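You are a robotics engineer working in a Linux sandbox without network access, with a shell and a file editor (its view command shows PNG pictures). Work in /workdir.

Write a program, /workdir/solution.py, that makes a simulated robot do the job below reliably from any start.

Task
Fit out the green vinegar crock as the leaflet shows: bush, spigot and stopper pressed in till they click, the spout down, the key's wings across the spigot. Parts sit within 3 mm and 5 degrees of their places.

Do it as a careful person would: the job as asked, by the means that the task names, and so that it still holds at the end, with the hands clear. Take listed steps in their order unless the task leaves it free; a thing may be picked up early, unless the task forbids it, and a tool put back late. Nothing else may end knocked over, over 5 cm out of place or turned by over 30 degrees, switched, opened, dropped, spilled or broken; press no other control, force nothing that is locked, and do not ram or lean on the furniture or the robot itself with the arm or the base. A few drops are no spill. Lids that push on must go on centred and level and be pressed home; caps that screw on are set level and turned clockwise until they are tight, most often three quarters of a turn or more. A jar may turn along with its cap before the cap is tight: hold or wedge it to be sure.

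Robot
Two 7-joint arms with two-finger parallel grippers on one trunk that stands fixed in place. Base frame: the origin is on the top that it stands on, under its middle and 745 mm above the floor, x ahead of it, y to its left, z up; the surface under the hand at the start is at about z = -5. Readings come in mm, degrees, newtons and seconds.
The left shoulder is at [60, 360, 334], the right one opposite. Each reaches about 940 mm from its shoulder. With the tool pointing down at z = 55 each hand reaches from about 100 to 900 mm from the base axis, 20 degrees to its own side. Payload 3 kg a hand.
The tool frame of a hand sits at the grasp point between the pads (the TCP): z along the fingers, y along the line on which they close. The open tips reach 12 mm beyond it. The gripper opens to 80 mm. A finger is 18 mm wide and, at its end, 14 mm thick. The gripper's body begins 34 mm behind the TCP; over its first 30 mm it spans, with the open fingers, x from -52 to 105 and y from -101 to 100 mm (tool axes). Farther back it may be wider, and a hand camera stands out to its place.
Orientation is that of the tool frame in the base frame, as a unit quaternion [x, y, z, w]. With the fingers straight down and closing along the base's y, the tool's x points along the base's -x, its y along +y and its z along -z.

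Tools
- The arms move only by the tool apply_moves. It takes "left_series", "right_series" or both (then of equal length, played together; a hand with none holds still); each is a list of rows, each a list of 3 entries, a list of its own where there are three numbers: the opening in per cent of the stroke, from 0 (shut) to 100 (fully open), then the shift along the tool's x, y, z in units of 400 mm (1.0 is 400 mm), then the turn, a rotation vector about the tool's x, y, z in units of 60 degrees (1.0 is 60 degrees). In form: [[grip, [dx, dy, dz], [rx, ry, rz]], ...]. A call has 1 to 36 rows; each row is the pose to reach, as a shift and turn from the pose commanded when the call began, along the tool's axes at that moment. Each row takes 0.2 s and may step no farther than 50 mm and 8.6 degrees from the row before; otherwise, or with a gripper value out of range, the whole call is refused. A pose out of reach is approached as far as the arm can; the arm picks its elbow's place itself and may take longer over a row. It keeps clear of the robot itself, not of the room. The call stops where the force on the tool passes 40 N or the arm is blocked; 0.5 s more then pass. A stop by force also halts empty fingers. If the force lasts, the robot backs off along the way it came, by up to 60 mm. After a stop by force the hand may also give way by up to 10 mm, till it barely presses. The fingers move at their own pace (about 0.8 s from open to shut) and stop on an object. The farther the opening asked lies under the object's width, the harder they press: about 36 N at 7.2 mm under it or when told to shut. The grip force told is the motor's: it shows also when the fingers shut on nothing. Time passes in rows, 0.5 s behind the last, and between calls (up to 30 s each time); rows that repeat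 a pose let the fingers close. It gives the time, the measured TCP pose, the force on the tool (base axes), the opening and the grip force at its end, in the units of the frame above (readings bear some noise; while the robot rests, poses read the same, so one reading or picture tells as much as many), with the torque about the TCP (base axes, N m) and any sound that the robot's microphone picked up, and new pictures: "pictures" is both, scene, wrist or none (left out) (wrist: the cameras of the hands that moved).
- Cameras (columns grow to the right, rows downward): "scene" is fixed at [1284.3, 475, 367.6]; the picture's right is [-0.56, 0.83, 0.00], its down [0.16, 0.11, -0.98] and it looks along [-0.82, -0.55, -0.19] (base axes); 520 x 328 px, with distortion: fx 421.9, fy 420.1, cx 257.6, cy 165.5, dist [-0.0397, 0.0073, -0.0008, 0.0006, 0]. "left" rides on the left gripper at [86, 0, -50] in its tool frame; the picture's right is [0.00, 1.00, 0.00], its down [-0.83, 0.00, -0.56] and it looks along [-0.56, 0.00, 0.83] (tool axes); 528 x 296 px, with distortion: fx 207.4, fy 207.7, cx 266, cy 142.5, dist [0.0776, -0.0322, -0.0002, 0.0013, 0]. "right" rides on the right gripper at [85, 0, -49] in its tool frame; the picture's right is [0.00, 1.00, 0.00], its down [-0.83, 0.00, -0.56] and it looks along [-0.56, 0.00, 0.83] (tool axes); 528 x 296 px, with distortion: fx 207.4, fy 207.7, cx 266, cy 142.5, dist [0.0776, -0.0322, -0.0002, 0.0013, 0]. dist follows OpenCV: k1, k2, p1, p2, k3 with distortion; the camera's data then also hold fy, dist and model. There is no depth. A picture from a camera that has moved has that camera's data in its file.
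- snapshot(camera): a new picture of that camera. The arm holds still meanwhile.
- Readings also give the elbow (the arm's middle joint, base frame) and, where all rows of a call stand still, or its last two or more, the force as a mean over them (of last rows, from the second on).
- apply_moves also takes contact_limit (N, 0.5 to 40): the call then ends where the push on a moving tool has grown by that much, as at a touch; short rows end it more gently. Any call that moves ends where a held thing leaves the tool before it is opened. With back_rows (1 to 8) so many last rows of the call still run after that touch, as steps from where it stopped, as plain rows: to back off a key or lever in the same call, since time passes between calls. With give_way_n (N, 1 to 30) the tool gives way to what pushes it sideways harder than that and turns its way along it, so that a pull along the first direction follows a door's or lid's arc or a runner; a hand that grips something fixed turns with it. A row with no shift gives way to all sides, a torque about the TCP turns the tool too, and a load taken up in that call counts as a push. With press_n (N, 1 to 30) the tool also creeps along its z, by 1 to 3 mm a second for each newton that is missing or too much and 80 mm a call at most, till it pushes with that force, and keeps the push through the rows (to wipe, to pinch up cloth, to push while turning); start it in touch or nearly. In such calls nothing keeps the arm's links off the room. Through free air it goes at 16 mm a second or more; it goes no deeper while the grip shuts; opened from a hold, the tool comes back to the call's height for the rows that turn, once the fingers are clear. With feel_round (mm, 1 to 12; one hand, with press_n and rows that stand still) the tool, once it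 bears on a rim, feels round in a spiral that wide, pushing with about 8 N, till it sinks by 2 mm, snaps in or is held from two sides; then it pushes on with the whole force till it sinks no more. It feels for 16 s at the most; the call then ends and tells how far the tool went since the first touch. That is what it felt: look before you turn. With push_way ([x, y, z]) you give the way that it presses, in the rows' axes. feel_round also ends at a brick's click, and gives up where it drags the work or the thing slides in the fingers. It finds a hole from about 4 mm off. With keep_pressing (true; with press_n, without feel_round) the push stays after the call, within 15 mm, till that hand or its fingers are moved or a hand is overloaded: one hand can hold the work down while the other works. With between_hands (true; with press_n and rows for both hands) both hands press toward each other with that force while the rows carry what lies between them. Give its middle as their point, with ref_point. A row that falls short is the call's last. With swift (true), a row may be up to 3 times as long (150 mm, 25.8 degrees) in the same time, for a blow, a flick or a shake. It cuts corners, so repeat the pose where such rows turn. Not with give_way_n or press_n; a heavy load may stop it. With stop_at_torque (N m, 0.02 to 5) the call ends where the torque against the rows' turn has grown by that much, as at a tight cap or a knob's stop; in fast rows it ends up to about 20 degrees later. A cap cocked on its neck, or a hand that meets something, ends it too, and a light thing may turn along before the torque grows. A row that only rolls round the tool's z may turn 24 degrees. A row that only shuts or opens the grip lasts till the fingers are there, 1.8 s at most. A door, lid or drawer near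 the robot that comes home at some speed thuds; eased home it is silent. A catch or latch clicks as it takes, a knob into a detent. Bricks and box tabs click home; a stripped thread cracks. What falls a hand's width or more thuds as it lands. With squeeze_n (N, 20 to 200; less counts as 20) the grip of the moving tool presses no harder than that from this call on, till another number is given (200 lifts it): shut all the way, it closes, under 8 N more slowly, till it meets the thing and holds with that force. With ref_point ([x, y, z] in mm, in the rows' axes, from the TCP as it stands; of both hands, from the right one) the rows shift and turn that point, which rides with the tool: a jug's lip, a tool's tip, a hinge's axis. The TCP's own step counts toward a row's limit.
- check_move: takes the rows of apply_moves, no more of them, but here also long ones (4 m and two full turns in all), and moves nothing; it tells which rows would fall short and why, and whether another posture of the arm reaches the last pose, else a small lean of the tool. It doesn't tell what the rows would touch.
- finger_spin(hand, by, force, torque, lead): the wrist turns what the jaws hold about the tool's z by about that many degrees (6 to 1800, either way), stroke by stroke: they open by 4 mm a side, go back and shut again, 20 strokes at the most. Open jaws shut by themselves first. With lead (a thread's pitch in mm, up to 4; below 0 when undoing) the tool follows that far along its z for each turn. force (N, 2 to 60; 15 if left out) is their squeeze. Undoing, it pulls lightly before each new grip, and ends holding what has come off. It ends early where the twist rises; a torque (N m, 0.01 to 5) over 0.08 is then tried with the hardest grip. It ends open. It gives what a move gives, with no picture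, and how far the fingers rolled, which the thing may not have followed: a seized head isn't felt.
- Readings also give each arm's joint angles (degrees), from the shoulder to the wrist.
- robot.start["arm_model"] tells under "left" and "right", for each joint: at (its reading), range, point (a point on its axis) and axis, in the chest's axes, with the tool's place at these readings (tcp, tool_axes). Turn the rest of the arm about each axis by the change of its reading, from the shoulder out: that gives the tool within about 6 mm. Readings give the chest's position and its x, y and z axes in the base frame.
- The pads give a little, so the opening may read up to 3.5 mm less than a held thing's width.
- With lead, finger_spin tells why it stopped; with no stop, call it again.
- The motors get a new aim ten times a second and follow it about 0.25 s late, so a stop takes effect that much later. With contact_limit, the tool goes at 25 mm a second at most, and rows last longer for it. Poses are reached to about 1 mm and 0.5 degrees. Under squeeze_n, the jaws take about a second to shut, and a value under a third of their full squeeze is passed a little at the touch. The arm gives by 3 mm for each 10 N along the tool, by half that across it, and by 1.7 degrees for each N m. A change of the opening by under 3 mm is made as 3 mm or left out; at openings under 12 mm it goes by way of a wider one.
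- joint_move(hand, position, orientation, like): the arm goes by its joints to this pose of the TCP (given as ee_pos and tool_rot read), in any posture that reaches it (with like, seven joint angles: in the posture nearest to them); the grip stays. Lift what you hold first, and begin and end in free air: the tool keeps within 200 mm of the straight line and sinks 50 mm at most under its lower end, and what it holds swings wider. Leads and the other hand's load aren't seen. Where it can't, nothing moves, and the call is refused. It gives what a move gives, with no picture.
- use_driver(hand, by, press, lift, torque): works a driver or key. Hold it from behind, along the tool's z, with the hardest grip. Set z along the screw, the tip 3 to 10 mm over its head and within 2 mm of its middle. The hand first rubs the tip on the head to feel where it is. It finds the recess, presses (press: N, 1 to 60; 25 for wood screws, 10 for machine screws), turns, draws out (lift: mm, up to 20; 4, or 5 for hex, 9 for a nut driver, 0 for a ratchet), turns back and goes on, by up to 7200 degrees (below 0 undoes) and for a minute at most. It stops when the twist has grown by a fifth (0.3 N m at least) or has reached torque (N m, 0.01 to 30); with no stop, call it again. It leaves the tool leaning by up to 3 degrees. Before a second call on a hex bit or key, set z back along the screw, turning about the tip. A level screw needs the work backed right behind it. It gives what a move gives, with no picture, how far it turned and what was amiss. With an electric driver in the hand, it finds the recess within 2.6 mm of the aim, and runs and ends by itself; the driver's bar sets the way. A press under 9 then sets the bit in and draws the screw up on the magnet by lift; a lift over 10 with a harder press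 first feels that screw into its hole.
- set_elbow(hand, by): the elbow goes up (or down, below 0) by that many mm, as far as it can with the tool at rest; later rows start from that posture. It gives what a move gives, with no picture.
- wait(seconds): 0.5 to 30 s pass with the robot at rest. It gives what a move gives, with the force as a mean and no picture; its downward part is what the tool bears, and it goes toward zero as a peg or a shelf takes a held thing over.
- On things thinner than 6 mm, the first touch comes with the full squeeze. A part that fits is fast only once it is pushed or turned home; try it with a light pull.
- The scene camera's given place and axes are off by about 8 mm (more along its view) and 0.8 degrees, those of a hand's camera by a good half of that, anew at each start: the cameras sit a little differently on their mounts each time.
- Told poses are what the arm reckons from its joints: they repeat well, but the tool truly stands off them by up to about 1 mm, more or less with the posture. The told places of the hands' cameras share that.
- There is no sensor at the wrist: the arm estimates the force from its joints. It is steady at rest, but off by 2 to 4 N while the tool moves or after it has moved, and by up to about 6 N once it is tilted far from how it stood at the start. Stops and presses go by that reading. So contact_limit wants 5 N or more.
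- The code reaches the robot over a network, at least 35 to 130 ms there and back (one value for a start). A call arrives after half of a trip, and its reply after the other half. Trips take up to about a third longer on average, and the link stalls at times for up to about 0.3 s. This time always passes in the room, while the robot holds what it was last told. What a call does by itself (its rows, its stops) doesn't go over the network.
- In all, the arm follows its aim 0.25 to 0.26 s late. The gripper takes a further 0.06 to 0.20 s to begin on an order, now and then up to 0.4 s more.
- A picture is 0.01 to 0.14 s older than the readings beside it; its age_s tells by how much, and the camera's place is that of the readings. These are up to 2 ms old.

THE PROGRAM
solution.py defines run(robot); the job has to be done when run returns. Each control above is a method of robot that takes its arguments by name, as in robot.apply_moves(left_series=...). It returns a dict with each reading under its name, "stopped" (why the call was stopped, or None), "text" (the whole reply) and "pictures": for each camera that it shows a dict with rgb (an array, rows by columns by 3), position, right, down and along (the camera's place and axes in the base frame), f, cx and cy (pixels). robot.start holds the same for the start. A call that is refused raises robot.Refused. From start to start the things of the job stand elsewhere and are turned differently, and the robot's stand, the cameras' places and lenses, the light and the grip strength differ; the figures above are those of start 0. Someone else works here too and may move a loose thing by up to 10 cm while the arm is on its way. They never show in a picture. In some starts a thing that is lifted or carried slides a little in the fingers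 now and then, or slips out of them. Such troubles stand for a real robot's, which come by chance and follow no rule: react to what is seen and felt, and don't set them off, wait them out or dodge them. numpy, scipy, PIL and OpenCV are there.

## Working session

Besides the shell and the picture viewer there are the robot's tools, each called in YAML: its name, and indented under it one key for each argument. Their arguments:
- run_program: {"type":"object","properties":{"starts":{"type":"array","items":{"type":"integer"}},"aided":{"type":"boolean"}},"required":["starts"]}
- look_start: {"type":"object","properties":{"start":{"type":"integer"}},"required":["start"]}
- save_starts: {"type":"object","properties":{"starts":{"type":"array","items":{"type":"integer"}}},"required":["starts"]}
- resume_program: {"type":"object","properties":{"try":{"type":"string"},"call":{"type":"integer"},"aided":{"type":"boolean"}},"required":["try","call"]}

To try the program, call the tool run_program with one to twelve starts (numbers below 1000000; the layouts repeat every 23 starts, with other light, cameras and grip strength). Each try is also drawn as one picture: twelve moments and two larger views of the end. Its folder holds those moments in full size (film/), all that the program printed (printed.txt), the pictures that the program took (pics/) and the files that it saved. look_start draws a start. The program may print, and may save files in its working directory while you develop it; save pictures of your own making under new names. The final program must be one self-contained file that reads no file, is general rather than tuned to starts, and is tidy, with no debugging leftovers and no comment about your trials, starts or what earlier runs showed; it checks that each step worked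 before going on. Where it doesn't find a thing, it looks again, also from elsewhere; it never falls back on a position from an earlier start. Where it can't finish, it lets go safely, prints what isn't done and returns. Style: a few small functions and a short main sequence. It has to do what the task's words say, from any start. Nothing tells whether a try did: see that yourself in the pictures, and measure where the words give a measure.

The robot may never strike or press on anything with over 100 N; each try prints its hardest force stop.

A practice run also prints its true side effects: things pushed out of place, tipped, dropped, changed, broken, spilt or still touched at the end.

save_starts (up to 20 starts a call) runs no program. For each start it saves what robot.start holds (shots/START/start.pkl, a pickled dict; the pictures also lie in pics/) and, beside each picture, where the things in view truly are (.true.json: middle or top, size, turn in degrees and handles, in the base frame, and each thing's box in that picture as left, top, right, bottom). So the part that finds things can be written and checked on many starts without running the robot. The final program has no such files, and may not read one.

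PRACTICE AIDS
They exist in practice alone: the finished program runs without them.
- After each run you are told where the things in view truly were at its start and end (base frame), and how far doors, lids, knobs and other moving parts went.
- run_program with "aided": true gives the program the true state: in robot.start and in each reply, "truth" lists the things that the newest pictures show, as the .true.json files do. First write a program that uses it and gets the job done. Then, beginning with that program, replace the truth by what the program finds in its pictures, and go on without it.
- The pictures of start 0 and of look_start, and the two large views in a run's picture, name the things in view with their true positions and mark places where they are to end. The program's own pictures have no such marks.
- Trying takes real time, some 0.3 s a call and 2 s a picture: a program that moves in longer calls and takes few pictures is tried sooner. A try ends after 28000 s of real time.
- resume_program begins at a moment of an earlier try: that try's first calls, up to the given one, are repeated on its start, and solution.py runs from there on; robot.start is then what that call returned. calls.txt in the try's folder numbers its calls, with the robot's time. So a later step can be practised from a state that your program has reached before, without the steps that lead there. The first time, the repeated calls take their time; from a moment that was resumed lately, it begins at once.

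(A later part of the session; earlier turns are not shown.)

```bash
cd /workdir && wc -l src/*.py && cat src/e_arm.py
```

```text
  127 src/a_geom.py
  100 src/b_models.py
  148 src/c_view.py
  132 src/d_find.py
  269 src/e_arm.py
  428 src/f_task.py
   17 src/y_truth.py
   40 src/z_dbg.py
 1261 total
# ---------------------------------------------------------------- moving

TRUNK = np.array([(-10, 0, z, 50 if z < 100 else 35) for z in range(0, 900, 30)], float)
BENDS = sorted(itertools.product([0], (0, -12), [0], (0, 14), [0], (0, -18, 18), (0, -45, 45)), key=norm)


class Trouble(Exception):
    """A step did not go as it should."""


class Lost(Trouble):
    """The crock has to be looked for."""


def hand_spheres(tool, opening):
    fingers = [(0, side * (opening / 2 + y), z, r) for side in (1, -1) for y, z, r in ((7, 1, 9), (14, -20, 13))]
    spheres = np.r_[HAND, fingers]
    return np.c_[apply(tool, spheres[:, :3]), spheres[:, 3]]


def apart(spheres, others):
    return (norm(spheres[:, None, :3] - others[:, :3], axis=2) - spheres[:, 3:] - others[:, 3]).min()


class Room:
    """The free space round the things as they are now known, and before the leaflet that leans behind the board."""

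    def __init__(self, *ignored):
        clouds = [apply(t.at, t.cloud) for t in (BOARD, CROCK, *PARTS) if t.at is not None and t not in ignored]
        if BOARD.at is not None:
            clouds.append(apply(BOARD.at, [(-180 - 0.56 * z, y, z) for y in range(-20, 601, 20)
                                           for z in range(10, 271, 20)]))
        self.tree = cKDTree(np.concatenate([TRUNK[:, :3], *clouds]))

    def clearance(self, spheres):
        local = apply(inv(BOARD.at), spheres[:, :3])
        height = local[:, 2] + np.clip((abs(local[:, :2]) - (170, 450)).max(1), 0, 12)
        nearest = np.minimum(self.tree.query(spheres[:, :3])[0], height)
        return min((nearest - spheres[:, 3]).min(), apart(spheres, TRUNK))

    def has_place(self, part, at, view):
        """Whether the part could be there: not under the crock, not in anything else, and mostly in view."""
        cloud = apply(at, part.cloud[::11])
        on_cradle = cloud[:, 2].min() > BOARD.at[2, 3] + 3
        if gap(at, CROCK.at) < 75 or not (on_cradle or self.tree.query(cloud.mean(0))[0] > 10):
            return False
        return (sample(view.clear, view.project(cloud)[None]) & ~hidden(cloud, view.eye, view.bodies(part))).mean() > 0.7


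class Arm:
    def __init__(self, robot, side):
        self.robot, self.side, self.reply = robot, side, robot.start
        self.mount, self.grip, self.missed = None, self.read("gripper_width"), []
        self.tare()
        self.other = self.load = self.hold = None       # the other arm, the held part and its pose in the tool's frame
        self.origin = self.seen = self.span = None      # where the part was taken, and its look and width in the hand then
        model = robot.start["arm_model"][side]
        chest = frame(np.transpose(robot.start["chest axes"]), robot.start["chest position"])
        self.zero, self.limits = np.array(model["at"]), np.transpose(model["range"]) + [[6], [-6]]
        self.pivots, self.axes = apply(chest, model["point"]), unit(np.array(model["axis"]) @ chest[:3, :3].T)
        self.tip = chest @ frame(np.transpose(model["tool_axes"]), model["tcp"])
        self.shoulder = self.pivots[0]
        self.home = pose(self.shoulder[0] + 380, self.shoulder[1] * 1.6, 430, 180, 0, 180)
        self.parked = np.r_[hand_spheres(self.home, 80), self.links(self.solve(self.home))]

    def read(self, name):
        return np.array(self.reply[f"{self.side}_{name}"], float)

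    def tare(self):
        """Count forces and sounds from now on."""
        self.rest_force, self.heard = self.read("wrist_force"), ""

    @property
    def tool(self):
        return frame(Rotation.from_quat(self.read("tool_rot")).as_matrix(), self.read("ee_pos"))

    def forward(self, joints):
        """The tool's pose and the joints' pivots and axes at these joint angles."""
        link, pivots, axes = np.eye(4), [], []
        turns = Rotation.from_rotvec(self.axes * (joints - self.zero)[:, None], degrees=True).as_matrix()
        for pivot, axis, turn in zip(self.pivots, self.axes, turns):
            pivots.append(apply(link, pivot))
            axes.append(link[:3, :3] @ axis)
            link = link @ frame(turn, pivot - turn @ pivot)
        return link @ self.tip, np.array(pivots), np.array(axes)

    def solve(self, goal, joints=None):
        """Joint angles with the elbow up that reach the goal, near the given ones if any; else None."""
        if joints is None:
            joints = self.zero.copy()
            swing = heading(goal[:3, 3] - self.shoulder) - heading(self.tip[:3, 3] - self.shoulder)
            joints[0] += swing * self.axes[0, 2]
            joints[6] += (heading(goal[:3, 1]) - heading(self.tip[:3, 1]) - swing) * self.axes[6, 2]
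            joints[6] -= 360 * round((joints[6] - self.limits[:, 6].mean()) / 360)
        for _ in range(40):
            tool, pivots, axes = self.forward(joints)
            error = np.r_[goal[:3, 3] - tool[:3, 3], 4 * tool[:3, :3] @ turn_between(tool, goal)]
            if norm(error) < 0.5:
                return joints if joints[3] > 36 else None
            rates = np.r_[np.radians(np.cross(axes, tool[:3, 3] - pivots)).T, 4 * axes.T] * [1, 1, 0.3, 1, 1, 1, 1]
            step = rates.T @ np.linalg.solve(rates @ rates.T + 0.05 * np.eye(6), error) * [1, 1, 0.3, 1, 1, 1, 1]
            joints = np.clip(joints + step / max(1, abs(step).max() / 15), *self.limits)
        return None

    def links(self, joints):
        """Spheres (x, y, z, radius) that cover the arm, from its foot to its wrist."""
        _, pivots, axes = self.forward(joints)
        centres = np.r_[np.linspace(pivots[1] - [0, 0, 300], pivots[1], 4), np.linspace(pivots[1], pivots[3], 4)[1:3],
                        [pivots[k] + side * axes[k] for k in (1, 3, 5) for side in (60, -60)],
                        np.linspace(pivots[3], pivots[4], 6)[1:]]
        return np.c_[centres, [80, 70] + [62] * (len(centres) - 2)]

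    def spheres(self):
        return np.r_[hand_spheres(self.tool, 80), self.links(self.read("joint angles"))]

    def strain(self, joints):
        """How awkward a posture is: joints near their ends, the elbow swung out or nearly straight."""
        room = np.minimum(joints - self.limits[0], self.limits[1] - joints)
        return np.clip(20 - room, 0, None).sum() + abs(joints[2]) / 3 + max(0, 75 - joints[3])

    def move(self, *goals, grip=None, step=45, rest=0, **options):
        """Go through the poses in straight lines; tells why it stopped early, if it did."""
        self.grip = self.grip if grip is None else grip
        path = []
        for a, b in zip((self.tool, *goals), goals):
            count = int(max(gap(a, b) / step, norm(turn_between(a, b)) / 7.5)) + 1
            path += [blend(a, b, (i + 1) / count) for i in range(count)]
        path += [path[-1] if path else self.tool] * rest
        for first in range(0, len(path), 36):
            start = self.tool if first == 0 else path[first - 1]
            rows = [[float(np.clip(self.grip / 0.8, 0, 100)), ((inv(start) @ goal)[:3, 3] / 400).round(6).tolist(),
                     (turn_between(start, goal) / 60).round(6).tolist()] for goal in path[first:first + 36]]
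            self.reply = self.robot.apply_moves(**{f"{self.side}_series": rows}, **options)
            self.heard += "".join(line for line in self.reply["text"].splitlines() if line.startswith("heard"))
            if self.load and self.read("gripper_width") < 0.6 * self.span:
                name, self.load = self.load.name, None
                raise Trouble(f"the {name} slipped out of the fingers")
            if self.reply["stopped"] or "out of reach" in self.reply["text"]:
                return self.reply["stopped"] or f"the {self.side} hand fell short"
        return None

    def reach(self, *goals, within=1.5, **options):
        """Move through free air and make sure that the hand got there."""
        stopped = self.move(*goals, **options)
        for _ in range(3):
            if not stopped and within < gap(self.tool, goals[-1]) < 25:
                stopped = self.move(goals[-1], rest=1)
        if self.reply["stopped"] or gap(self.tool, goals[-1]) > 4:
            self.missed.append(goals[-1])
            raise Trouble(stopped or f"the {self.side} hand fell short")

    def shot(self):
        return self.robot.snapshot(camera=self.side)["pictures"][self.side], self.tool, self.read("gripper_width")

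    def look(self):
        return View(*self.shot(), self.mount, self.load, self.hold)

    def calibrate(self):
        """Find the camera's mount from pictures of the fingers at several openings."""
        shots = []
        for grip in (16, 48, 80):
            self.move(grip=grip, rest=3)
            shots.append(self.shot())
        self.mount = find_mount(shots)


def tightness(clearance):
    return 400 / (clearance + 6) if clearance > 0 else np.inf


def crowding(room, hand):
    return tightness(room.clearance(hand[:len(HAND)])) + tightness(2 * room.clearance(hand[len(HAND):]) + 4)


def easiest(arms, goals, room, opening=80, avoid=None):
    """Yields (cost, arm, index) for the tool poses that an arm can take, the easiest first."""
    rough = [crowding(room, hand_spheres(goal, opening)) + angle(goal[:3, 2], [0, 0, -1]) / 2
             if goal[2, 2] < -0.2 else np.inf for goal in goals]
    queue = sorted((cost, False, i, k) for i, cost in enumerate(rough) for k in range(len(arms)))
    while queue and queue[0][0] < np.inf:
        cost, solved, i, k = heapq.heappop(queue)
        if solved:
            yield cost, arms[k], i
        elif (joints := arms[k].solve(goals[i])) is not None:
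            forearm = arms[k].links(joints)[8:]
            others = np.r_[arms[k].links(joints)[:3], arms[k].other.parked if avoid is None else avoid]
            cost += arms[k].strain(joints) + tightness(room.clearance(forearm))
            cost += tightness((apart(np.r_[forearm, hand_spheres(goals[i], opening)], others) - 20) / 4)
            cost += abs(goals[i][1, 3] - arms[k].shoulder[1]) / 30
            cost += sum(60 for at in arms[k].missed if gap(at, goals[i]) < 120 and norm(turn_between(at, goals[i])) < 18)
            heapq.heappush(queue, (cost, True, i, k))


def raised(arm, at, joints, height):
    """A pose over this one at that height, set upright and drawn in as far as the arm needs, with its joints."""
    out = (at[:3, 3] - arm.shoulder)[:2]
    height = max(height, at[2, 3])
    easy = pose(*arm.shoulder[:2] + unit(out) * np.clip(norm(out), 350, 680), height, 180, 0, heading(at[:3, 1]) + 90)
    for share in np.linspace(0, 1, 6):
        high = blend(frame(at[:3, :3], [*at[:2, 3], height]), easy, share)
        if (solved := arm.solve(high, joints)) is not None:
            return high, solved
    return at, joints


def travel(arm, goal, **options):
    """Go up as far as needed to pass everything, then across, with the joints bent aside if need be, then down."""
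    room, other, now, last, ways = Room(), arm.other.spheres(), arm.read("joint angles"), arm.solve(goal), []
    load = np.empty((0, 3)) if arm.load is None else apply(arm.hold, arm.load.cloud[::20])
    if last is None:
        arm.missed.append(goal)
        raise Trouble(f"the {arm.side} arm cannot reach that far")
    ends = [(*raised(arm, arm.tool, now, height), *raised(arm, goal, last, height)) for height in range(130, 431, 50)]
    for bend, (up, first, down, second) in itertools.product(BENDS, ends):
        span = abs(second - first).max()
        shares = np.linspace(0, 1, int(span / 7) + 2)[:, None]
        postures = first + shares * (second - first) + np.sin(np.pi * shares) * bend * min(1, span / 60)
        way, clearances = [], []
        for joints in np.clip(postures, *arm.limits):
            way.append(arm.forward(joints)[0])
            body = np.r_[hand_spheres(way[-1], 80), arm.links(joints)[8:], np.insert(apply(way[-1], load), 3, 0, 1)]
            clearances.append(min(room.clearance(body), apart(body, other) - 12, 30))
        cost = ((3 - np.divide(clearances, 10)) ** 4).sum() + (up[2, 3] + down[2, 3]) / 200 + norm(bend) / 20
        if min(clearances[1:]) > 0:
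            ways.append((cost, [up, *way[1:-1], down, goal], min(clearances), bend))
        if min(clearances) == 30:
            break
    if not ways:
        arm.missed.append(goal)
        raise Trouble(f"the {arm.side} arm finds no free way")
    note("travel", arm.side, len(ways), *min(ways, key=lambda way: way[0])[2:])
    arm.reach(*min(ways, key=lambda way: way[0])[1], **options)


def park(arm):
    """Put the arm out of the other one's way, elbow up."""
    home = arm.home
    if gap(arm.tool, home) > 20:
        travel(arm, home)
    joints = arm.solve(home)
    if abs(joints - arm.read("joint angles")).max() > 15:
        arm.reply = arm.robot.joint_move(hand=arm.side, position=home[:3, 3].tolist(), like=joints.tolist(),
                                         orientation=Rotation.from_matrix(home[:3, :3]).as_quat().tolist())


def look_at(arms, point, distance, yaws=ROUND, slants=(0, 10)):
    """Point a camera at the point, from so many degrees off the vertical over it; gives its arm."""
    goals = [pose(*point, pitch=slant, yaw=yaw) @ pose(z=distance, pitch=-34) @ DOWN @ pose(-86, 0, 50)
             for yaw in yaws for slant in slants]
    for _, arm, i in easiest(arms, goals, Room()):
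        park(arm.other)
        travel(arm, goals[i], rest=1)
        return arm
    raise Trouble("no camera can get there")


def side_views(arm):
    """Two pictures from either side of where the hand is, as far apart as there is room for."""
    room, middle, views = Room(), arm.tool, []
    for side in (1, -1):
        for at in (middle @ pose(y=side * y) for y in (30, 15, 0)):
            hand = hand_spheres(at, arm.read("gripper_width"))
            if room.clearance(hand) > 10 and apart(hand, arm.other.spheres()) > 20:
                break
        arm.move(at, step=25, rest=1)
        views.append(arm.look())
    arm.reach(middle, step=25, within=3)
    return views
```

```bash
cd /workdir && cat src/f_task.py
```

```text
# ---------------------------------------------------------------- looking round

def loose_parts():
    return [part for part in PARTS if not part.started and not part.fitted]


def survey(arms, attempt):
    """Find the board, the crock and the loose parts, first from high up and then from closer by."""
    views = []
    for arm in arms:
        x, y = 420 + 50 * np.sin(2 * attempt), arm.shoulder[1] * (0.55 + 0.2 * (attempt % 2))
        arm.reach(pose(x, y, 460, yaw=180) @ pose(pitch=-28) @ DOWN, rest=1)
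        arm.calibrate()
        views.append(arm.look())
    BOARD.at = find_board(views)
    CROCK.at = find_crock(views)
    views = [look_at(arms, apply(BOARD.at, [0, 280, 0]), 360).look()]
    front = heading(CROCK.at[:3, 0]) + np.array([-30, 0, 30])
    close = side_views(look_at(arms, apply(CROCK.at, [30, 0, 180]), 200, yaws=front, slants=(30, 40)))
    CROCK.at, agree = measure(CROCK, around(CROCK.at, 5) + around(slide(CROCK, CROCK.at, close[0], 12)[1], 5), close)
    check(CROCK, "close", agree)
    if agree < 0.38:
        raise Lost("the crock is not seen clearly")
    BOARD.at[2, 3] = CROCK.at[2, 3]
    views += [close[0], look_at(arms, apply(BOARD.at, [0, -280, 0]), 360).look()]
    for part in PARTS:
        part.at = CROCK.at @ part.sticks if part.started else None
    for part in sorted(loose_parts(), key=lambda part: -np.ptp(part.cloud, axis=0).prod()):
        sure, at = find_part(part, views, BOARD.at[:3, 3], (180, 450))
        part.at = at if sure > 1.1 else None
        check(part, "survey")


def search(part, arms):
    """Look for the part from one place after another, beginning where it was last."""
    spots = apply(BOARD.at, [(x, side * y, 0) for x, y in ((-70, 160), (110, 130), (-70, 370), (110, 370)) for side in (1, -1)])
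    if part.spot is not None:
        spots = sorted([part.spot, *spots], key=lambda spot: norm(spot - part.spot))
    part.sticks, part.strayed, best = None, True, (0.95, None)
    for spot in spots:
        views = side_views(look_at(arms, spot, 260, slants=(0, 10, 25)))
        if (at := find_part(part, views[:1], spot, (135, 135))[1]) is not None:
            at, agree = measure(part, around(at, 3), views)
            best = max(best, (agree + min(slide(part, at, view, 0)[0] for view in views), at), key=lambda b: b[0])
            note("stereo", agree, best[0])
        if best[0] > 1.2:
            break
    if best[1] is None:
        raise Lost(f"the {part.name} is not in sight")
    part.at = best[1]
    check(part, "search")


# ---------------------------------------------------------------- planning

@dataclass
class Grasp:
    arm: Arm
    at: np.ndarray      # the tool's pose in the part's frame
    slack: float        # by how much the part's width there may differ from that at its handle


def seats(part):
    return [CROCK.at @ part.seat @ pose(yaw=turn) for turn in part.turns]


def nearest_seat(part):
    return min(seats(part), key=lambda seat: norm(turn_between(seat, part.at)))


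def plan_seating(part, arm, grasp, room):
    """The cost, the part's turn in its seat and, where the crock could slide or tip, the other hand's pose on the rim."""
    goals, best = [seat @ grasp for seat in ([part.at] if part.started else seats(part))], (np.inf, None, None)
    rims = [pose(yaw=side) @ pose(54.5, 0, 202, yaw=flip) @ pose(pitch=lean) @ DOWN
            for side in (ROUND[3:10] if part is KEY else ROUND) for flip in (90, 270) for lean in range(-30, 31, 15)]
    for cost, _, turn in itertools.islice(easiest([arm], goals, room, part.width + 14), 3):
        if part not in (BUSH, SPIGOT, KEY):
            return cost, turn, None
        if part is KEY and not part.started:
            best = min(best, (cost + 110, turn, None), key=lambda b: b[0])
        poses = [pose(z=z) @ goals[turn] @ pose(y=y) for y, z in ((0, 0), (-30, 35), (30, 35))]
        busy = np.concatenate([np.r_[hand_spheres(at, 80), arm.links(joints)]
                               for at in poses if (joints := arm.solve(at)) is not None])
        for more, _, i in itertools.islice(easiest([arm.other], [CROCK.at @ rim for rim in rims], room, 40, busy), 1):
            best = min(best, (cost + more, turn, rims[i]), key=lambda b: b[0])
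    return best


def off_ground(part, tool):
    """This pose of the tool in the part's frame, lifted if the fingertips would else meet what the part lies on."""
    tips = tool[2, 3] + 12 * tool[2, 2] - 9 * abs(tool[2, 0])
    return inv(part.at) @ pose(z=max(0, part.at[2, 3] - grounded(part, part.at)[2, 3] + 0.5 - tips)) @ tool


def grasp_on(part, turn, lean):
    """The tool's pose on the part's handle. A leaning finger reaches lower, so it is set higher over a flange."""
    handle = part.handle + (min(abs(lean), 30) / 10 if part in (KEY, LID, STOPPER) else 0)
    return off_ground(part, part.at @ pose(z=handle, pitch=lean, yaw=turn) @ DOWN @ pose(z=-2.5))


def plan_grasp(part, arms, room):
    """The grasp that best suits both where the part lies and where it goes; None if there is none."""
    choices = list(itertools.product(part.turns, range(-min(part.lean, 100), 66, 5)))
    grasps = [grasp_on(part, *choice) for choice in choices]
    seating, best = {}, (np.inf, None)
    for cost, arm, i in easiest(arms, [part.at @ grasp for grasp in grasps], room, part.width + 24):
        if cost > best[0] - min((c for c in seating.values() if c < np.inf), default=0) + 40:
            break
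        kind = arm, choices[i] if part.started else choices[i][1]
        if kind not in seating:
            seating[kind] = plan_seating(part, arm, grasps[i], room)[0]
        best = min(best, (cost + seating[kind], Grasp(arm, grasps[i], 4)), key=lambda b: b[0])
    note("cost", best[0])
    return best[1]


def stance(part, grasp):
    """The most nearly upright pose in which a hand with this grasp can set the part on the plane z = 0."""
    turned = [pose(pitch=tilt) @ DOWN @ inv(grasp) for tilt in range(-76, 77, 2)]
    for at in (grounded(part, at) for at in sorted(turned, key=lambda at: -at[2, 2])):
        lowest = hand_spheres(at @ grasp, part.width) @ [0, 0, 1, -1]
        if lowest.min() > 3:
            break
    return at


def plan_shift(part, arms, room):
    """The grasp with which the part is best stood up elsewhere; any pinch that moves it, if its handle is out of reach."""
    turns = ROUND[::3] if part is SPIGOT else part.turns
    proper = [grasp_on(part, turn, lean) for turn in turns for lean in range(-part.lean, part.lean + 1, 4)]
    pinches = [off_ground(part, pose(*apply(part.at, part.middle + (0, 0, z)), pitch=tilt, yaw=yaw) @ DOWN)
               for z in ((-25, 0, 25) if part is SPIGOT else [0]) for tilt in (-30, 0, 20) for yaw in ROUND]
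    for grasps, slack in ((proper, 4), (pinches, 25)):
        ways = easiest(arms, [part.at @ grasp for grasp in grasps], room, min(80, part.width + 20 + slack))
        ways = [(cost + 10 * angle(stance(part, grasps[i])[:3, 2], [0, 0, 1]), Grasp(arm, grasps[i], slack))
                for cost, arm, i in itertools.islice(ways, 100)]
        if ways:
            return min(ways, key=lambda way: way[0])[1]
    return None


def free_place(arm):
    """Where to stand the held part: with much room round it and, if possible, so that it can be taken for its seat."""
    part, room, standing = arm.load, Room(BOARD), stance(arm.load, inv(arm.hold))
    spots = [apply(BOARD.at, [(x, side * y, 0) for x in range(-120, 121, 30) for y in range(100, 401, 30)
                              if x < 0 or not 130 < y < 400]) for side in (1, -1)]
    spots = [spot for half in spots for spot in sorted(half, key=lambda spot: room.tree.query(spot + (0, 0, 30))[0])[-20:]]
    places, kinds = [pose(*spot, yaw=yaw) @ standing for spot in spots for yaw in ROUND], {}
    for _, _, i in easiest([arm], [place @ inv(arm.hold) for place in places], Room()):
        kinds.setdefault((i < len(places) / 2, i % len(ROUND)), places[i])
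    if not kinds:
        raise Trouble(f"there is no room to put the {part.name} down")
    for part.at in [*kinds.values(), next(iter(kinds.values()))]:
        if plan_grasp(part, [arm, arm.other], Room(part)):
            break
    place, part.at = part.at, None
    return place


# ---------------------------------------------------------------- handling

def take(arm, goal, width, slack=4):
    """Come down on the goal and shut the fingers on something that wide."""
    if arm.move(pose(z=25) @ goal, goal, step=3, contact_limit=8):
        if gap(arm.tool, goal) > 4:
            arm.missed.append(goal)
            raise Trouble(f"the {arm.side} hand met something on its way down")
        arm.move(pose(z=1) @ arm.tool, rest=1)
    arm.move(grip=0, rest=5, squeeze_n=60)
    arm.span = arm.read("gripper_width")
    if arm.span < 5 or abs(arm.span - width) > slack:
        raise Trouble(f"the {arm.side} hand did not get a proper grip")
    arm.tare()


def let_go(arm, out=(0, 0, 0)):
    """Open the fingers and draw them off. A pad that has caught on the thing is freed by a second squeeze."""
    arm.load, shut = None, arm.read("gripper_width")
    wide = min(shut + 16, 80)
    arm.move(grip=wide, rest=4)
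    for _ in range(3):
        if arm.read("gripper_width") < wide - 0.5:
            note("CAUGHT")
            arm.move(grip=shut - 7, rest=4)
            arm.move(grip=wide, rest=4)
    away = pose(*np.multiply(out, 12)) @ arm.tool
    arm.move(away, pose(z=50) @ away, step=12)
    arm.move(grip=80, rest=2)


def close_in(part, grasp):
    """Bring the hand over the part and measure it on the way; tells whether it is still where it was thought to be."""
    arm, planned, part.spot = grasp.arm, part.at @ grasp.at, part.at[:3, 3]
    park(arm.other)
    travel(arm, pose(z=75) @ planned, grip=80)
    views = side_views(arm)
    if (at := track(part, views)) is None and part.started:
        track_crock(views, WHOLE)
    part.at = at
    check(part, "hover")
    if part.at is None or gap(planned, part.at @ grasp.at) > 15 or norm(turn_between(planned, part.at @ grasp.at)) > 20:
        return False
    arm.reach(pose(z=35) @ part.at @ grasp.at, grip=part.width + 20 + grasp.slack, step=15, rest=2)
    views.append(arm.look())
    if (at := track(part, views[2:])) is None or gap(part.at, at) > 4:
        return False
    part.at, _ = measure(part, [part.at], views)
    check(part, "near")
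    return True


def pick(part, arms, plan):
    """Take the part, following it if it is moved meanwhile; gives the arm that holds it."""
    for _ in range(4):
        if part.at is None:
            search(part, arms)
        if (grasp := plan(part, arms, Room(part))) is None:
            raise Trouble(f"no hand can take the {part.name} as it lies")
        note("plan", part.name, grasp.arm.side, angle(grasp.at[:3, 2], [0, 0, -1]), plan.__name__, grasp.slack)
        if close_in(part, grasp):
            break
    else:
        part.at = None
        raise Trouble(f"the {part.name} does not stay put")
    arm, goal = grasp.arm, part.at @ off_ground(part, part.at @ grasp.at)
    arm.origin, part.at = part.at, part.at if part.started else None
    take(arm, goal, part.width, grasp.slack)
    arm.load, arm.hold = part, pose(y=-(inv(arm.tool) @ goal)[1, 3]) @ inv(arm.tool) @ arm.origin
    if not part.started:
        arm.seen = arm.hold
        arm.seen = follow_slide(arm, [arm.look()], 3.5)
        arm.reach(pose(z=50) @ arm.tool, step=12)
    return arm


def put_down(arm, place):
    part, goal = arm.load, place @ inv(arm.hold)
    travel(arm, pose(z=35) @ goal)
    arm.move(pose(z=-3) @ goal, step=2, contact_limit=5)
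    let_go(arm)
    part.at, part.spot = place, place[:3, 3]


def make_ready(part, arms):
    """If the part cannot be taken for its seat, set aside the loose part in its way, or else stand it up in the open."""
    for _ in range(3):
        if part.at is None:
            search(part, arms)
        if part.started or plan_grasp(part, arms, Room(part)):
            return
        near = [other for other in loose_parts() if other.at is not None and 0 < gap(other.at, part.at) < 200]
        moved = next((other for other in near if plan_grasp(part, arms, Room(part, other))), part)
        arm = pick(moved, arms, plan_shift)
        put_down(arm, free_place(arm))
        search(moved, arms)


def follow_slide(arm, views, slack):
    """How the held part now looks in the hand. If it has slid by more than the slack, its hold is corrected."""
    slides = [pose(x, 0, z, pitch=pitch) for x in (0, -5, 5) for z in (0, -4, 4, 8) for pitch in (0, -12, 12)]
    fits = in_hand(arm.load, [slid @ arm.seen for slid in slides], views, arm.mount)
    seen, _ = max([(fits[0][0], fits[0][1] + 0.12), *fits], key=lambda fit: fit[1])
    slid = seen @ inv(arm.seen)
    note("slid", slack, slid[:3, 3], turn_between(pose(), slid), fits[0][1], _)
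    if gap(pose(), slid) > slack or norm(turn_between(pose(), slid)) > 1.5 * slack:
        arm.hold, arm.seen = slid @ arm.hold, seen
    return seen


def steady_crock(arm, rim):
    """Pinch the crock's rim."""
    goal = CROCK.at @ rim
    travel(arm, pose(z=45) @ goal, grip=40, rest=1)
    at, agree = measure(CROCK, around(CROCK.at, 4), [arm.look()], LID.mouth, yaw=0)
    check(CROCK, "rim", agree, (at - CROCK.at)[:3, 3], at=at)
    if gap(at, CROCK.at) > 10 or agree < 0.25:
        raise Lost("the crock is not where it was")
    take(arm, blend(goal, at @ rim, 0.5), 11)


def press(arm, way, force, limit, until=lambda: False):
    """Inch along the way, by the limit at most and giving way to the sides, until the push is that force."""
    start = arm.tool
    for _ in range(40):
        felt = arm.read("wrist_force") - arm.rest_force
        missing, sideways = force + felt @ way, felt - (felt @ way) * way
        if abs(missing) < 2.5 or until() or abs((arm.tool - start)[:3, 3] @ way) > limit:
            break
        shift = way * np.clip(missing / 4, -3, 1.4) + sideways / 10 * (norm(sideways) > 4.5)
        if stopped := arm.move(pose(*shift) @ arm.tool, rest=2):
            raise Trouble(stopped)
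    note("press", force, missing, _, sideways)
    return missing < 2.5


def short(arm):
    """How far the held part still stands out of its seat."""
    return (inv(seats(arm.load)[0]) @ arm.tool @ arm.hold)[2, 3]


def enter(arm, seat):
    """Bring the held part into the mouth of its seat, feeling for the hole if it lands on the rim."""
    part, goal, way = arm.load, seat @ inv(arm.hold), -seat[:3, 2]
    before = pose(*-way * (part.depth + 5)) @ goal
    arm.reach(before, step=12, within=0.8)
    check(part, "before", at=arm.tool @ arm.hold, look=arm)
    arm.tare()
    arm.move(pose(*way * 3) @ goal, step=2.5, contact_limit=7)
    note("short", short(arm))
    if short(arm) > part.depth - 7:
        press(arm, way, 10, 6)
    if short(arm) > part.depth - 5:
        arm.move(rest=8, press_n=8, feel_round=4, push_way=(way @ goal[:3, :3]).tolist())
        press(arm, way, 10, 6)
    if short(arm) > part.depth - 5:
        arm.move(pose(*-way * 10) @ arm.tool, before, pose(z=35) @ before, step=8)
        raise Trouble(f"the {part.name} did not find its hole")
    part.at, part.sticks = arm.tool @ arm.hold, inv(CROCK.at) @ arm.tool @ arm.hold


def press_home(arm, steadied, again):
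    """Push the held part in while the other hand bears on the crock; tells whether it went home."""
    part, way = arm.load, -seats(arm.load)[0][:3, 2]

    def clicked():
        return "snap" in arm.heard or (steadied and "snap" in arm.other.heard)

    if steadied:
        press(arm.other, DOWN[:3, 2], 22, 8)
    firm = press(arm, way, 33 if part.snaps else 10 if part is KEY and not steadied else 20, short(arm) + 7, clicked)
    press(arm, way, 2, 12)
    note("short", short(arm), arm.heard)
    if steadied:
        press(arm.other, DOWN[:3, 2], 0, 3)
    part.at, part.sticks = arm.tool @ arm.hold, inv(CROCK.at) @ arm.tool @ arm.hold
    return clicked() or (firm and short(arm) < 1.5 and (again or not part.snaps))


def looks_seated(part, views):
    """Whether the pictures show the part in its seat and turned the right way."""
    seat = nearest_seat(part)
    at, agree = max((refine(part, start, views, [2, 2, 2, 1, 1, 5], seat) for start in (seat, part.at)),
                    key=lambda fit: fit[1])
    note("seated", (inv(seat) @ at)[:3, 3], turn_between(seat, at), agree)
    check(part, "nominal", at=seat)
    return agree > 0.35 and (part.snaps or ((inv(seat) @ at)[2, 3] < 3 and abs(turn_between(seat, at)[2]) * (part is KEY) < 4))


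def insert(arm):
    """Bring the held part to its seat, press it home and let go of it."""
    part, again = arm.load, arm.load.started
    _, turn, rim = plan_seating(part, arm, inv(arm.hold), Room(part))
    if turn is None:
        raise Trouble(f"the hands have no room to fit the {part.name}")
    if not again:
        travel(arm, pose(z=35) @ seats(part)[turn] @ pose(z=part.depth + 10) @ inv(arm.hold))
    if rim is not None:
        steady_crock(arm.other, rim)
    if not again:
        views, hold = side_views(arm), arm.hold
        follow_slide(arm, views, 2)
        if norm(turn_between(hold, arm.hold)) > 5:
            raise Trouble(f"the {part.name} has turned in the fingers")
        track_crock(views, part.mouth)
        enter(arm, seats(part)[turn])
    elif part is KEY:
        arm.move(frame(nearest_seat(part)[:3, :3], part.at[:3, 3]) @ inv(arm.hold), rest=1)
    home = press_home(arm, rim is not None, again)
    let_go(arm, part.at[:3, 2])
    if home and looks_seated(part, side_views(arm)):
        CROCK.model += [Solid(solid.profile, part.seat @ solid.at, solid.slab, solid.stretch) for solid in part.model]
        part.at, part.sticks, part.fitted = None, None, True
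    if rim is not None:
        park(arm)
        let_go(arm.other)


def clear_hands(arms, keep=None):
    """Let go of everything but the part to keep, putting a loose part back first, and move the free hands away."""
    for arm in arms:
        if (arm.load.started if arm.load else arm.tool[2, 3] < 350):
            let_go(arm)
    for arm in sorted(arms, key=lambda arm: (arm.load is not None, -arm.tool[2, 3])):
        if arm.load not in (None, keep):
            put_down(arm, arm.origin)
        if arm.load is None and BOARD.at is not None:
            park(arm)


# ---------------------------------------------------------------- the job

def fit(part, arms):
    """Fit the part, starting afresh after each trouble unless it keeps coming back; tells whether the part is home."""
    lost, troubles = CROCK.at is None, []
    for attempt in range(10):
        try:
            if attempt:
                clear_hands(arms, keep=part if attempt % 3 and not lost else None)
            if lost:
                survey(arms, attempt)
                lost = False
            if not any(arm.load for arm in arms):
                make_ready(part, arms)
                pick(part, arms, plan_grasp)
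            insert(next(arm for arm in arms if arm.load))
        except (Trouble, arms[0].robot.Refused) as trouble:
            print(f"{part.name}: {trouble}")
            note("TROUBLE", trouble)
            lost = lost or isinstance(trouble, Lost)
            troubles.append(str(trouble))
        if part.fitted or any(troubles.count(trouble) > 3 for trouble in troubles):
            break
    return part.fitted


def run(robot):
    arms = left, right = Arm(robot, "left"), Arm(robot, "right")
    left.other, right.other = right, left
    for part in PARTS:
        note("=====", part.name)
        if not fit(part, arms):
            print("Not fitted:", ", ".join(part.name for part in PARTS if not part.fitted))
            break
    try:
        clear_hands(arms)
    except (Trouble, robot.Refused) as trouble:
        print(f"The hands are not parked: {trouble}")
```

```bash
cd /workdir && cat src/a_geom.py src/b_models.py
```

```text
"""Fit out the vinegar crock: bush, spigot, key, grate, lid, filling cup and stopper, in the leaflet's order.

Every thing has a solid model. Its pose is found by fitting the model's edges to the pictures of the hand
cameras. Lengths are in mm, angles in degrees, poses are 4 x 4 matrices.
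"""
import heapq
import itertools
from dataclasses import dataclass
from functools import cached_property

import cv2
import numpy as np
from numpy.linalg import inv, norm
from scipy.spatial import cKDTree
from scipy.spatial.transform import Rotation


# ---------------------------------------------------------------- poses

def pose(x=0.0, y=0.0, z=0.0, roll=0.0, pitch=0.0, yaw=0.0):
    return frame(Rotation.from_euler("xyz", [roll, pitch, yaw], degrees=True).as_matrix(), [x, y, z])


def frame(axes, origin):
    result = np.eye(4)
    result[:3, :3], result[:3, 3] = axes, origin
    return result


def apply(at, points):
    return np.asarray(points, float) @ at[:3, :3].T + at[:3, 3]


def turn_between(a, b):
    """The rotation vector from a to b, in a's axes."""
    return Rotation.from_matrix(a[:3, :3].T @ b[:3, :3]).as_rotvec(degrees=True)


def gap(a, b):
    return norm(a[:3, 3] - b[:3, 3])


def heading(vector):
    return np.degrees(np.arctan2(vector[1], vector[0]))


def angle(a, b):
    return np.degrees(np.arccos(np.clip(np.dot(a, b), -1, 1)))


def unit(vectors):
    return vectors / np.maximum(norm(vectors, axis=-1, keepdims=True), 1e-9)


def blend(a, b, share):
    turn = Rotation.from_rotvec(share * turn_between(a, b), degrees=True).as_matrix()
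    return frame(a[:3, :3] @ turn, a[:3, 3] + share * (b[:3, 3] - a[:3, 3]))


# ---------------------------------------------------------------- solid models

WHOLE = (0, 0, 0, np.inf)


class Solid:
    """A profile of (radius, height) corners, listed anticlockwise, swept round the z axis of `at`.

    With `slab`, the section is a rectangle that is so many times as long in x as in y. With `stretch`, the halves of
    the round section are drawn apart by that much each way along y.
    """

    def __init__(self, profile, at=pose(), slab=None, stretch=0):
        profile = np.array(profile, float)
        self.profile, self.at, self.slab, self.stretch = profile, at, slab, stretch
        self.low = profile[:, 1].min() - 1
        cells = np.round((profile - [0, self.low]) * 4).astype(np.int32)
        self.mask = cv2.fillPoly(np.zeros(cells.max(0)[::-1] + 3, np.uint8), [cells], 1)
        if slab:
            section = np.array([[slab, 1], [-slab, 1], [-slab, -1], [slab, -1]])
        else:
            turns = np.radians(np.arange(3.75, 360, 7.5) if profile[:, 0].max() > 14 else np.arange(7.5, 360, 15))
            section = np.c_[np.cos(turns), np.sin(turns)]
        drawn = np.sign(section) * [0, stretch]
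        rings = apply(at, [np.c_[r * section + drawn, np.full(len(section), z)] for r, z in profile])
        above, beside = np.roll(rings, -1, 0), np.roll(rings, -1, 1)
        faces = unit(np.cross(np.roll(above, -1, 1) - rings, above - beside))
        faces[profile[:, 0] + np.roll(profile[:, 0], -1) == 0] = 0
        spacing = max(2, norm(np.ptp(rings, axis=(0, 1))) / 30)
        edges = []
        for ends, others in ((beside, np.roll(faces, 1, 0)), (above, np.roll(faces, 1, 1))):
            for a, b, one, other in zip(*(v.reshape(-1, 3) for v in (rings, ends, faces, others))):
                if norm(b - a) > 0.1 and norm(one) > 0.5 and norm(other) > 0.5 and one @ other < 0.99999:
                    count = max(1, round(norm(b - a) / spacing))
                    edges += [(a + (b - a) * (i + 0.5) / count, unit(b - a), one, other) for i in range(count)]
        self.edges, self.bands = np.array(edges), np.concatenate([rings, above], 1)

    def contains(self, points):
        x, y, z = np.moveaxis(apply(inv(self.at), points), -1, 0)
        y = np.maximum(abs(y) - self.stretch, 0)
        radius = np.maximum(abs(x) / self.slab, y) if self.slab else np.hypot(x, y)
        rows = np.clip(np.round((z - self.low) * 4), 0, self.mask.shape[0] - 1).astype(int)
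        return self.mask[rows, np.minimum(np.round(radius * 4), self.mask.shape[1] - 1).astype(int)] > 0


def hidden(points, eye, bodies):
    """Which points lie behind one of the (model, pose) bodies, seen from the eye."""
    rays = points[:, None] + unit(eye - points)[:, None] * np.geomspace(1.5, 190, 30)[:, None]
    result = np.zeros(len(points), bool)
    for model, at in bodies:
        local = apply(inv(at), rays)
        for solid in model:
            result |= solid.contains(local).any(1)
    return result


def outline(model, at, eye, others=(), focus=WHOLE):
    """Points and directions of the silhouettes and creases that the eye sees, within the sphere `focus`."""
    points, along, one, other = np.concatenate([solid.edges for solid in model]).transpose(1, 0, 2)
    to_eye = apply(inv(at), eye) - points
    sees_one, sees_other = (one * to_eye).sum(1) > 0, (other * to_eye).sum(1) > 0
    keep = np.flatnonzero((sees_one != sees_other) | (sees_one & ((one * other).sum(1) < 0.8)))
    keep = keep[norm(points[keep] - focus[:3], axis=1) < focus[3]]
    lifted = apply(at, points[keep] + 0.4 * unit(one[keep] + other[keep]))
    keep = keep[~hidden(lifted, eye, [(model, at), *others])]
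    return points[keep], along[keep]


@dataclass(eq=False)
class Thing:
    """Something in the workplace; `at` is its pose while that is known."""
    name: str
    tint: tuple
    model: list
    turns: tuple = (0,)         # turns about its z axis that leave it looking the same
    at: np.ndarray = None

    @property
    def cloud(self):
        return np.concatenate([solid.edges[:, 0] for solid in self.model])

    @cached_property
    def middle(self):
        return self.cloud.mean(0)


@dataclass(eq=False)
class Part(Thing):
    """A thing that goes into its seat along its own -z. Once fitted, it counts as a piece of the crock."""
    seat: np.ndarray = None     # its place, in the crock's frame
    mouth: tuple = None         # the sphere of the crock that is looked at to aim it
    depth: float = 0            # how far it goes in
    snaps: bool = False
    handle: float = 0           # how far up its axis the fingers take it
    width: float = 0            # its width there
    lean: float = 100           # how far from its axis the hand may lean
    lies: tuple = ()            # the ways it can lie once fallen: its axis's tilt and its turn about that axis
    spot: np.ndarray = None     # where it was last
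    strayed: bool = False       # whether it had to be looked for, and so may lie askew
    sticks: np.ndarray = None   # its pose in the crock's frame while it is part way in
    fitted: bool = False        # whether it is home

    @property
    def started(self):
        return self.sticks is not None


# Tints as log(red / green) and log(blue / green), taken from the board's.
GREY, GREEN, CREAM = (0, 0), (-0.26, -0.54), (0.09, -0.15)
CORK, BOXWOOD, OAK, ROSEWOOD = (0.25, -0.35), (0.23, -0.47), (0.29, -0.4), (0.25, -0.2)
ROUND = tuple(range(0, 360, 30))
BOARD = Thing("board", GREY, [
    Solid([(0, -12), (450, -12), (450, 0), (0, 0)], slab=170 / 450),
    Solid([(6, 0), (14, 0), (14, 18), (6, 18)], pose(70, 300)),
    Solid([(6, 0), (16, 0), (16, 18), (6, 18)], pose(80, -330)),
    Solid([(0, 0), (17, 0), (17, 21), (0, 21)], pose(49, -200), slab=0.25),
    Solid([(0, 0), (13, 0), (13, 6), (0, 6)], pose(67, -200), slab=0.3),
    Solid([(0, 0), (11, 0), (11, 33), (0, 33)], pose(31, 210), slab=0.45),
    Solid([(0, 0), (11, 0), (11, 19), (0, 19)], pose(75, 210), slab=0.9)])
CROCK = Thing("crock", GREEN, [
    Solid([(0, 36), (56, 36), (71.6, 60.5), (80, 90), (81, 120), (79.3, 145.5), (69, 165.5), (58.3, 185.5), (60, 210.4),
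           (51.8, 210.4), (49.3, 207.4), (49.3, 158), (42, 158), (42, 140), (0, 140)]),
    Solid([(13.4, 70), (23.8, 70), (20, 97), (15, 97), (13.4, 95)], pose(z=80, pitch=90))])
BUSH = Part("bush", CORK, [
    Solid([(7.2, -18), (12.2, -18), (13, -16.5), (13, 0), (16.2, 0), (15.6, 16), (8.8, 16), (7.2, 14)])],
    ROUND, seat=pose(97, 0, 80, pitch=90), mouth=(97, 0, 80, 34), depth=18, snaps=True, handle=13, width=32,
    lean=180, lies=((0, 0), (79, 0), (180, 0)))
SPIGOT = Part("spigot", BOXWOOD, [
    Solid([(0, -26), (6, -26), (7, -24.5), (7, 0), (11, 0), (9.3, 20), (6.9, 20), (6.9, 54), (0, 58)]),
    Solid([(0, -13), (12.4, -13), (12.4, 14), (6.9, 14), (5.4, 12), (5.4, -10), (0, -10)],
          pose(z=29, pitch=-90)),
    Solid([(0, -6), (5, -4), (6.9, 0), (6.6, 13.5), (0, 13.5)], pose(4, 0, 56, pitch=71))],
    seat=pose(113, 0, 80, pitch=90), mouth=(113, 0, 80, 28), depth=26, snaps=True, handle=29, width=25,
    lean=124, lies=((0, 0), (82, 0), (87, 90), (87, -90), (90, 180)))
KEY = Part("key", ROSEWOOD, [
    Solid([(0, 0), (3.7, 0), (4.7, 1.5), (4.7, 22.2), (8, 22.2), (8, 23.4), (0, 27)]),
    Solid([(0, 26.7), (2.5, 26.8), (3.8, 27.6), (4.6, 28.9), (4.6, 41.7), (3.8, 43), (2.5, 43.8), (0, 43.9)],
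          stretch=14.1)],
    (0, 180), seat=pose(142, 0, 71), mouth=(146, 0, 82, 38), depth=23, handle=35, width=38, lies=((98, 0),))
GRATE = Part("grate", OAK, [
    Solid([(0, 0), (47, 0), (48.2, 1.5), (48.2, 7.5), (6.5, 7.5), (6.5, 28), (8.4, 32), (8.4, 52), (0, 52)])],
    ROUND, seat=pose(z=158), mouth=(0, 0, 210, 66), depth=52, handle=42, width=16)
LID = Part("lid", GREEN, [
    Solid([(5.8, 10), (43, 10), (43, 0), (48, 0), (48, 10), (60.5, 10), (61, 14), (17.6, 25.5), (16, 40),
           (8.2, 40), (5.8, 38)])],
    ROUND, seat=pose(z=200.7), mouth=(0, 0, 210, 66), depth=9.5, handle=33.5, width=34)
CUP = Part("cup", CREAM, [
    Solid([(0, 0), (4.5, 0), (5.5, 1.5), (5.5, 24), (19.5, 44.6), (21.1, 64), (18.1, 64), (16.7, 62),
           (16.7, 47), (0, 47)])],
    ROUND, seat=pose(z=210.7), mouth=(0, 0, 238, 26), depth=30, handle=55, width=41, lies=((72, 0),))
STOPPER = Part("stopper", ROSEWOOD, [
    Solid([(0, 0), (15, 0), (16.2, 1.5), (16.2, 14), (20.8, 14), (20.8, 17.5), (10, 21.5), (11, 33.5),
           (6, 37), (0, 37)])],
    ROUND, seat=pose(z=260.7), mouth=(0, 0, 270, 32), depth=14, snaps=True, handle=30.5, width=21,
    lies=((70, 0), (122, 0)))
PARTS = [BUSH, SPIGOT, KEY, GRATE, LID, CUP, STOPPER]

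# The hand in the tool's frame: a pad's outline and a finger's hulls (y from the jaw's face), and covering spheres.
PAD = [(9, -1.2, 9.3), (9, 9.4, 9.4), (9, 9.5, -5.3), (-9, 8.6, -5.2), (-9, 0, -5.3)]
FINGER = [[(10.5, -1.5, 11), (10.5, 16, 11), (10.5, -1.5, -7), (10.5, 17, -7)],
          [(12, 7, -6), (12, 17, -6), (12, 5, -40), (12, 34, -40)]]
HAND = np.array([(x, y, z, 12) for x in (-20, 20) for y in range(-90, 91, 30) for z in (-46, -88)]
                + [(x, y, z, 13) for x, z in ((70, -47), (95, -63)) for y in (-10, 10)]
                + [(-40, 0, -46, 12), (-40, 0, -88, 12), (60, 0, -75, 18)]
                + [(0, 0, z, 56) for z in (-140, -200, -260)], float)
DOWN = pose(roll=180)
```

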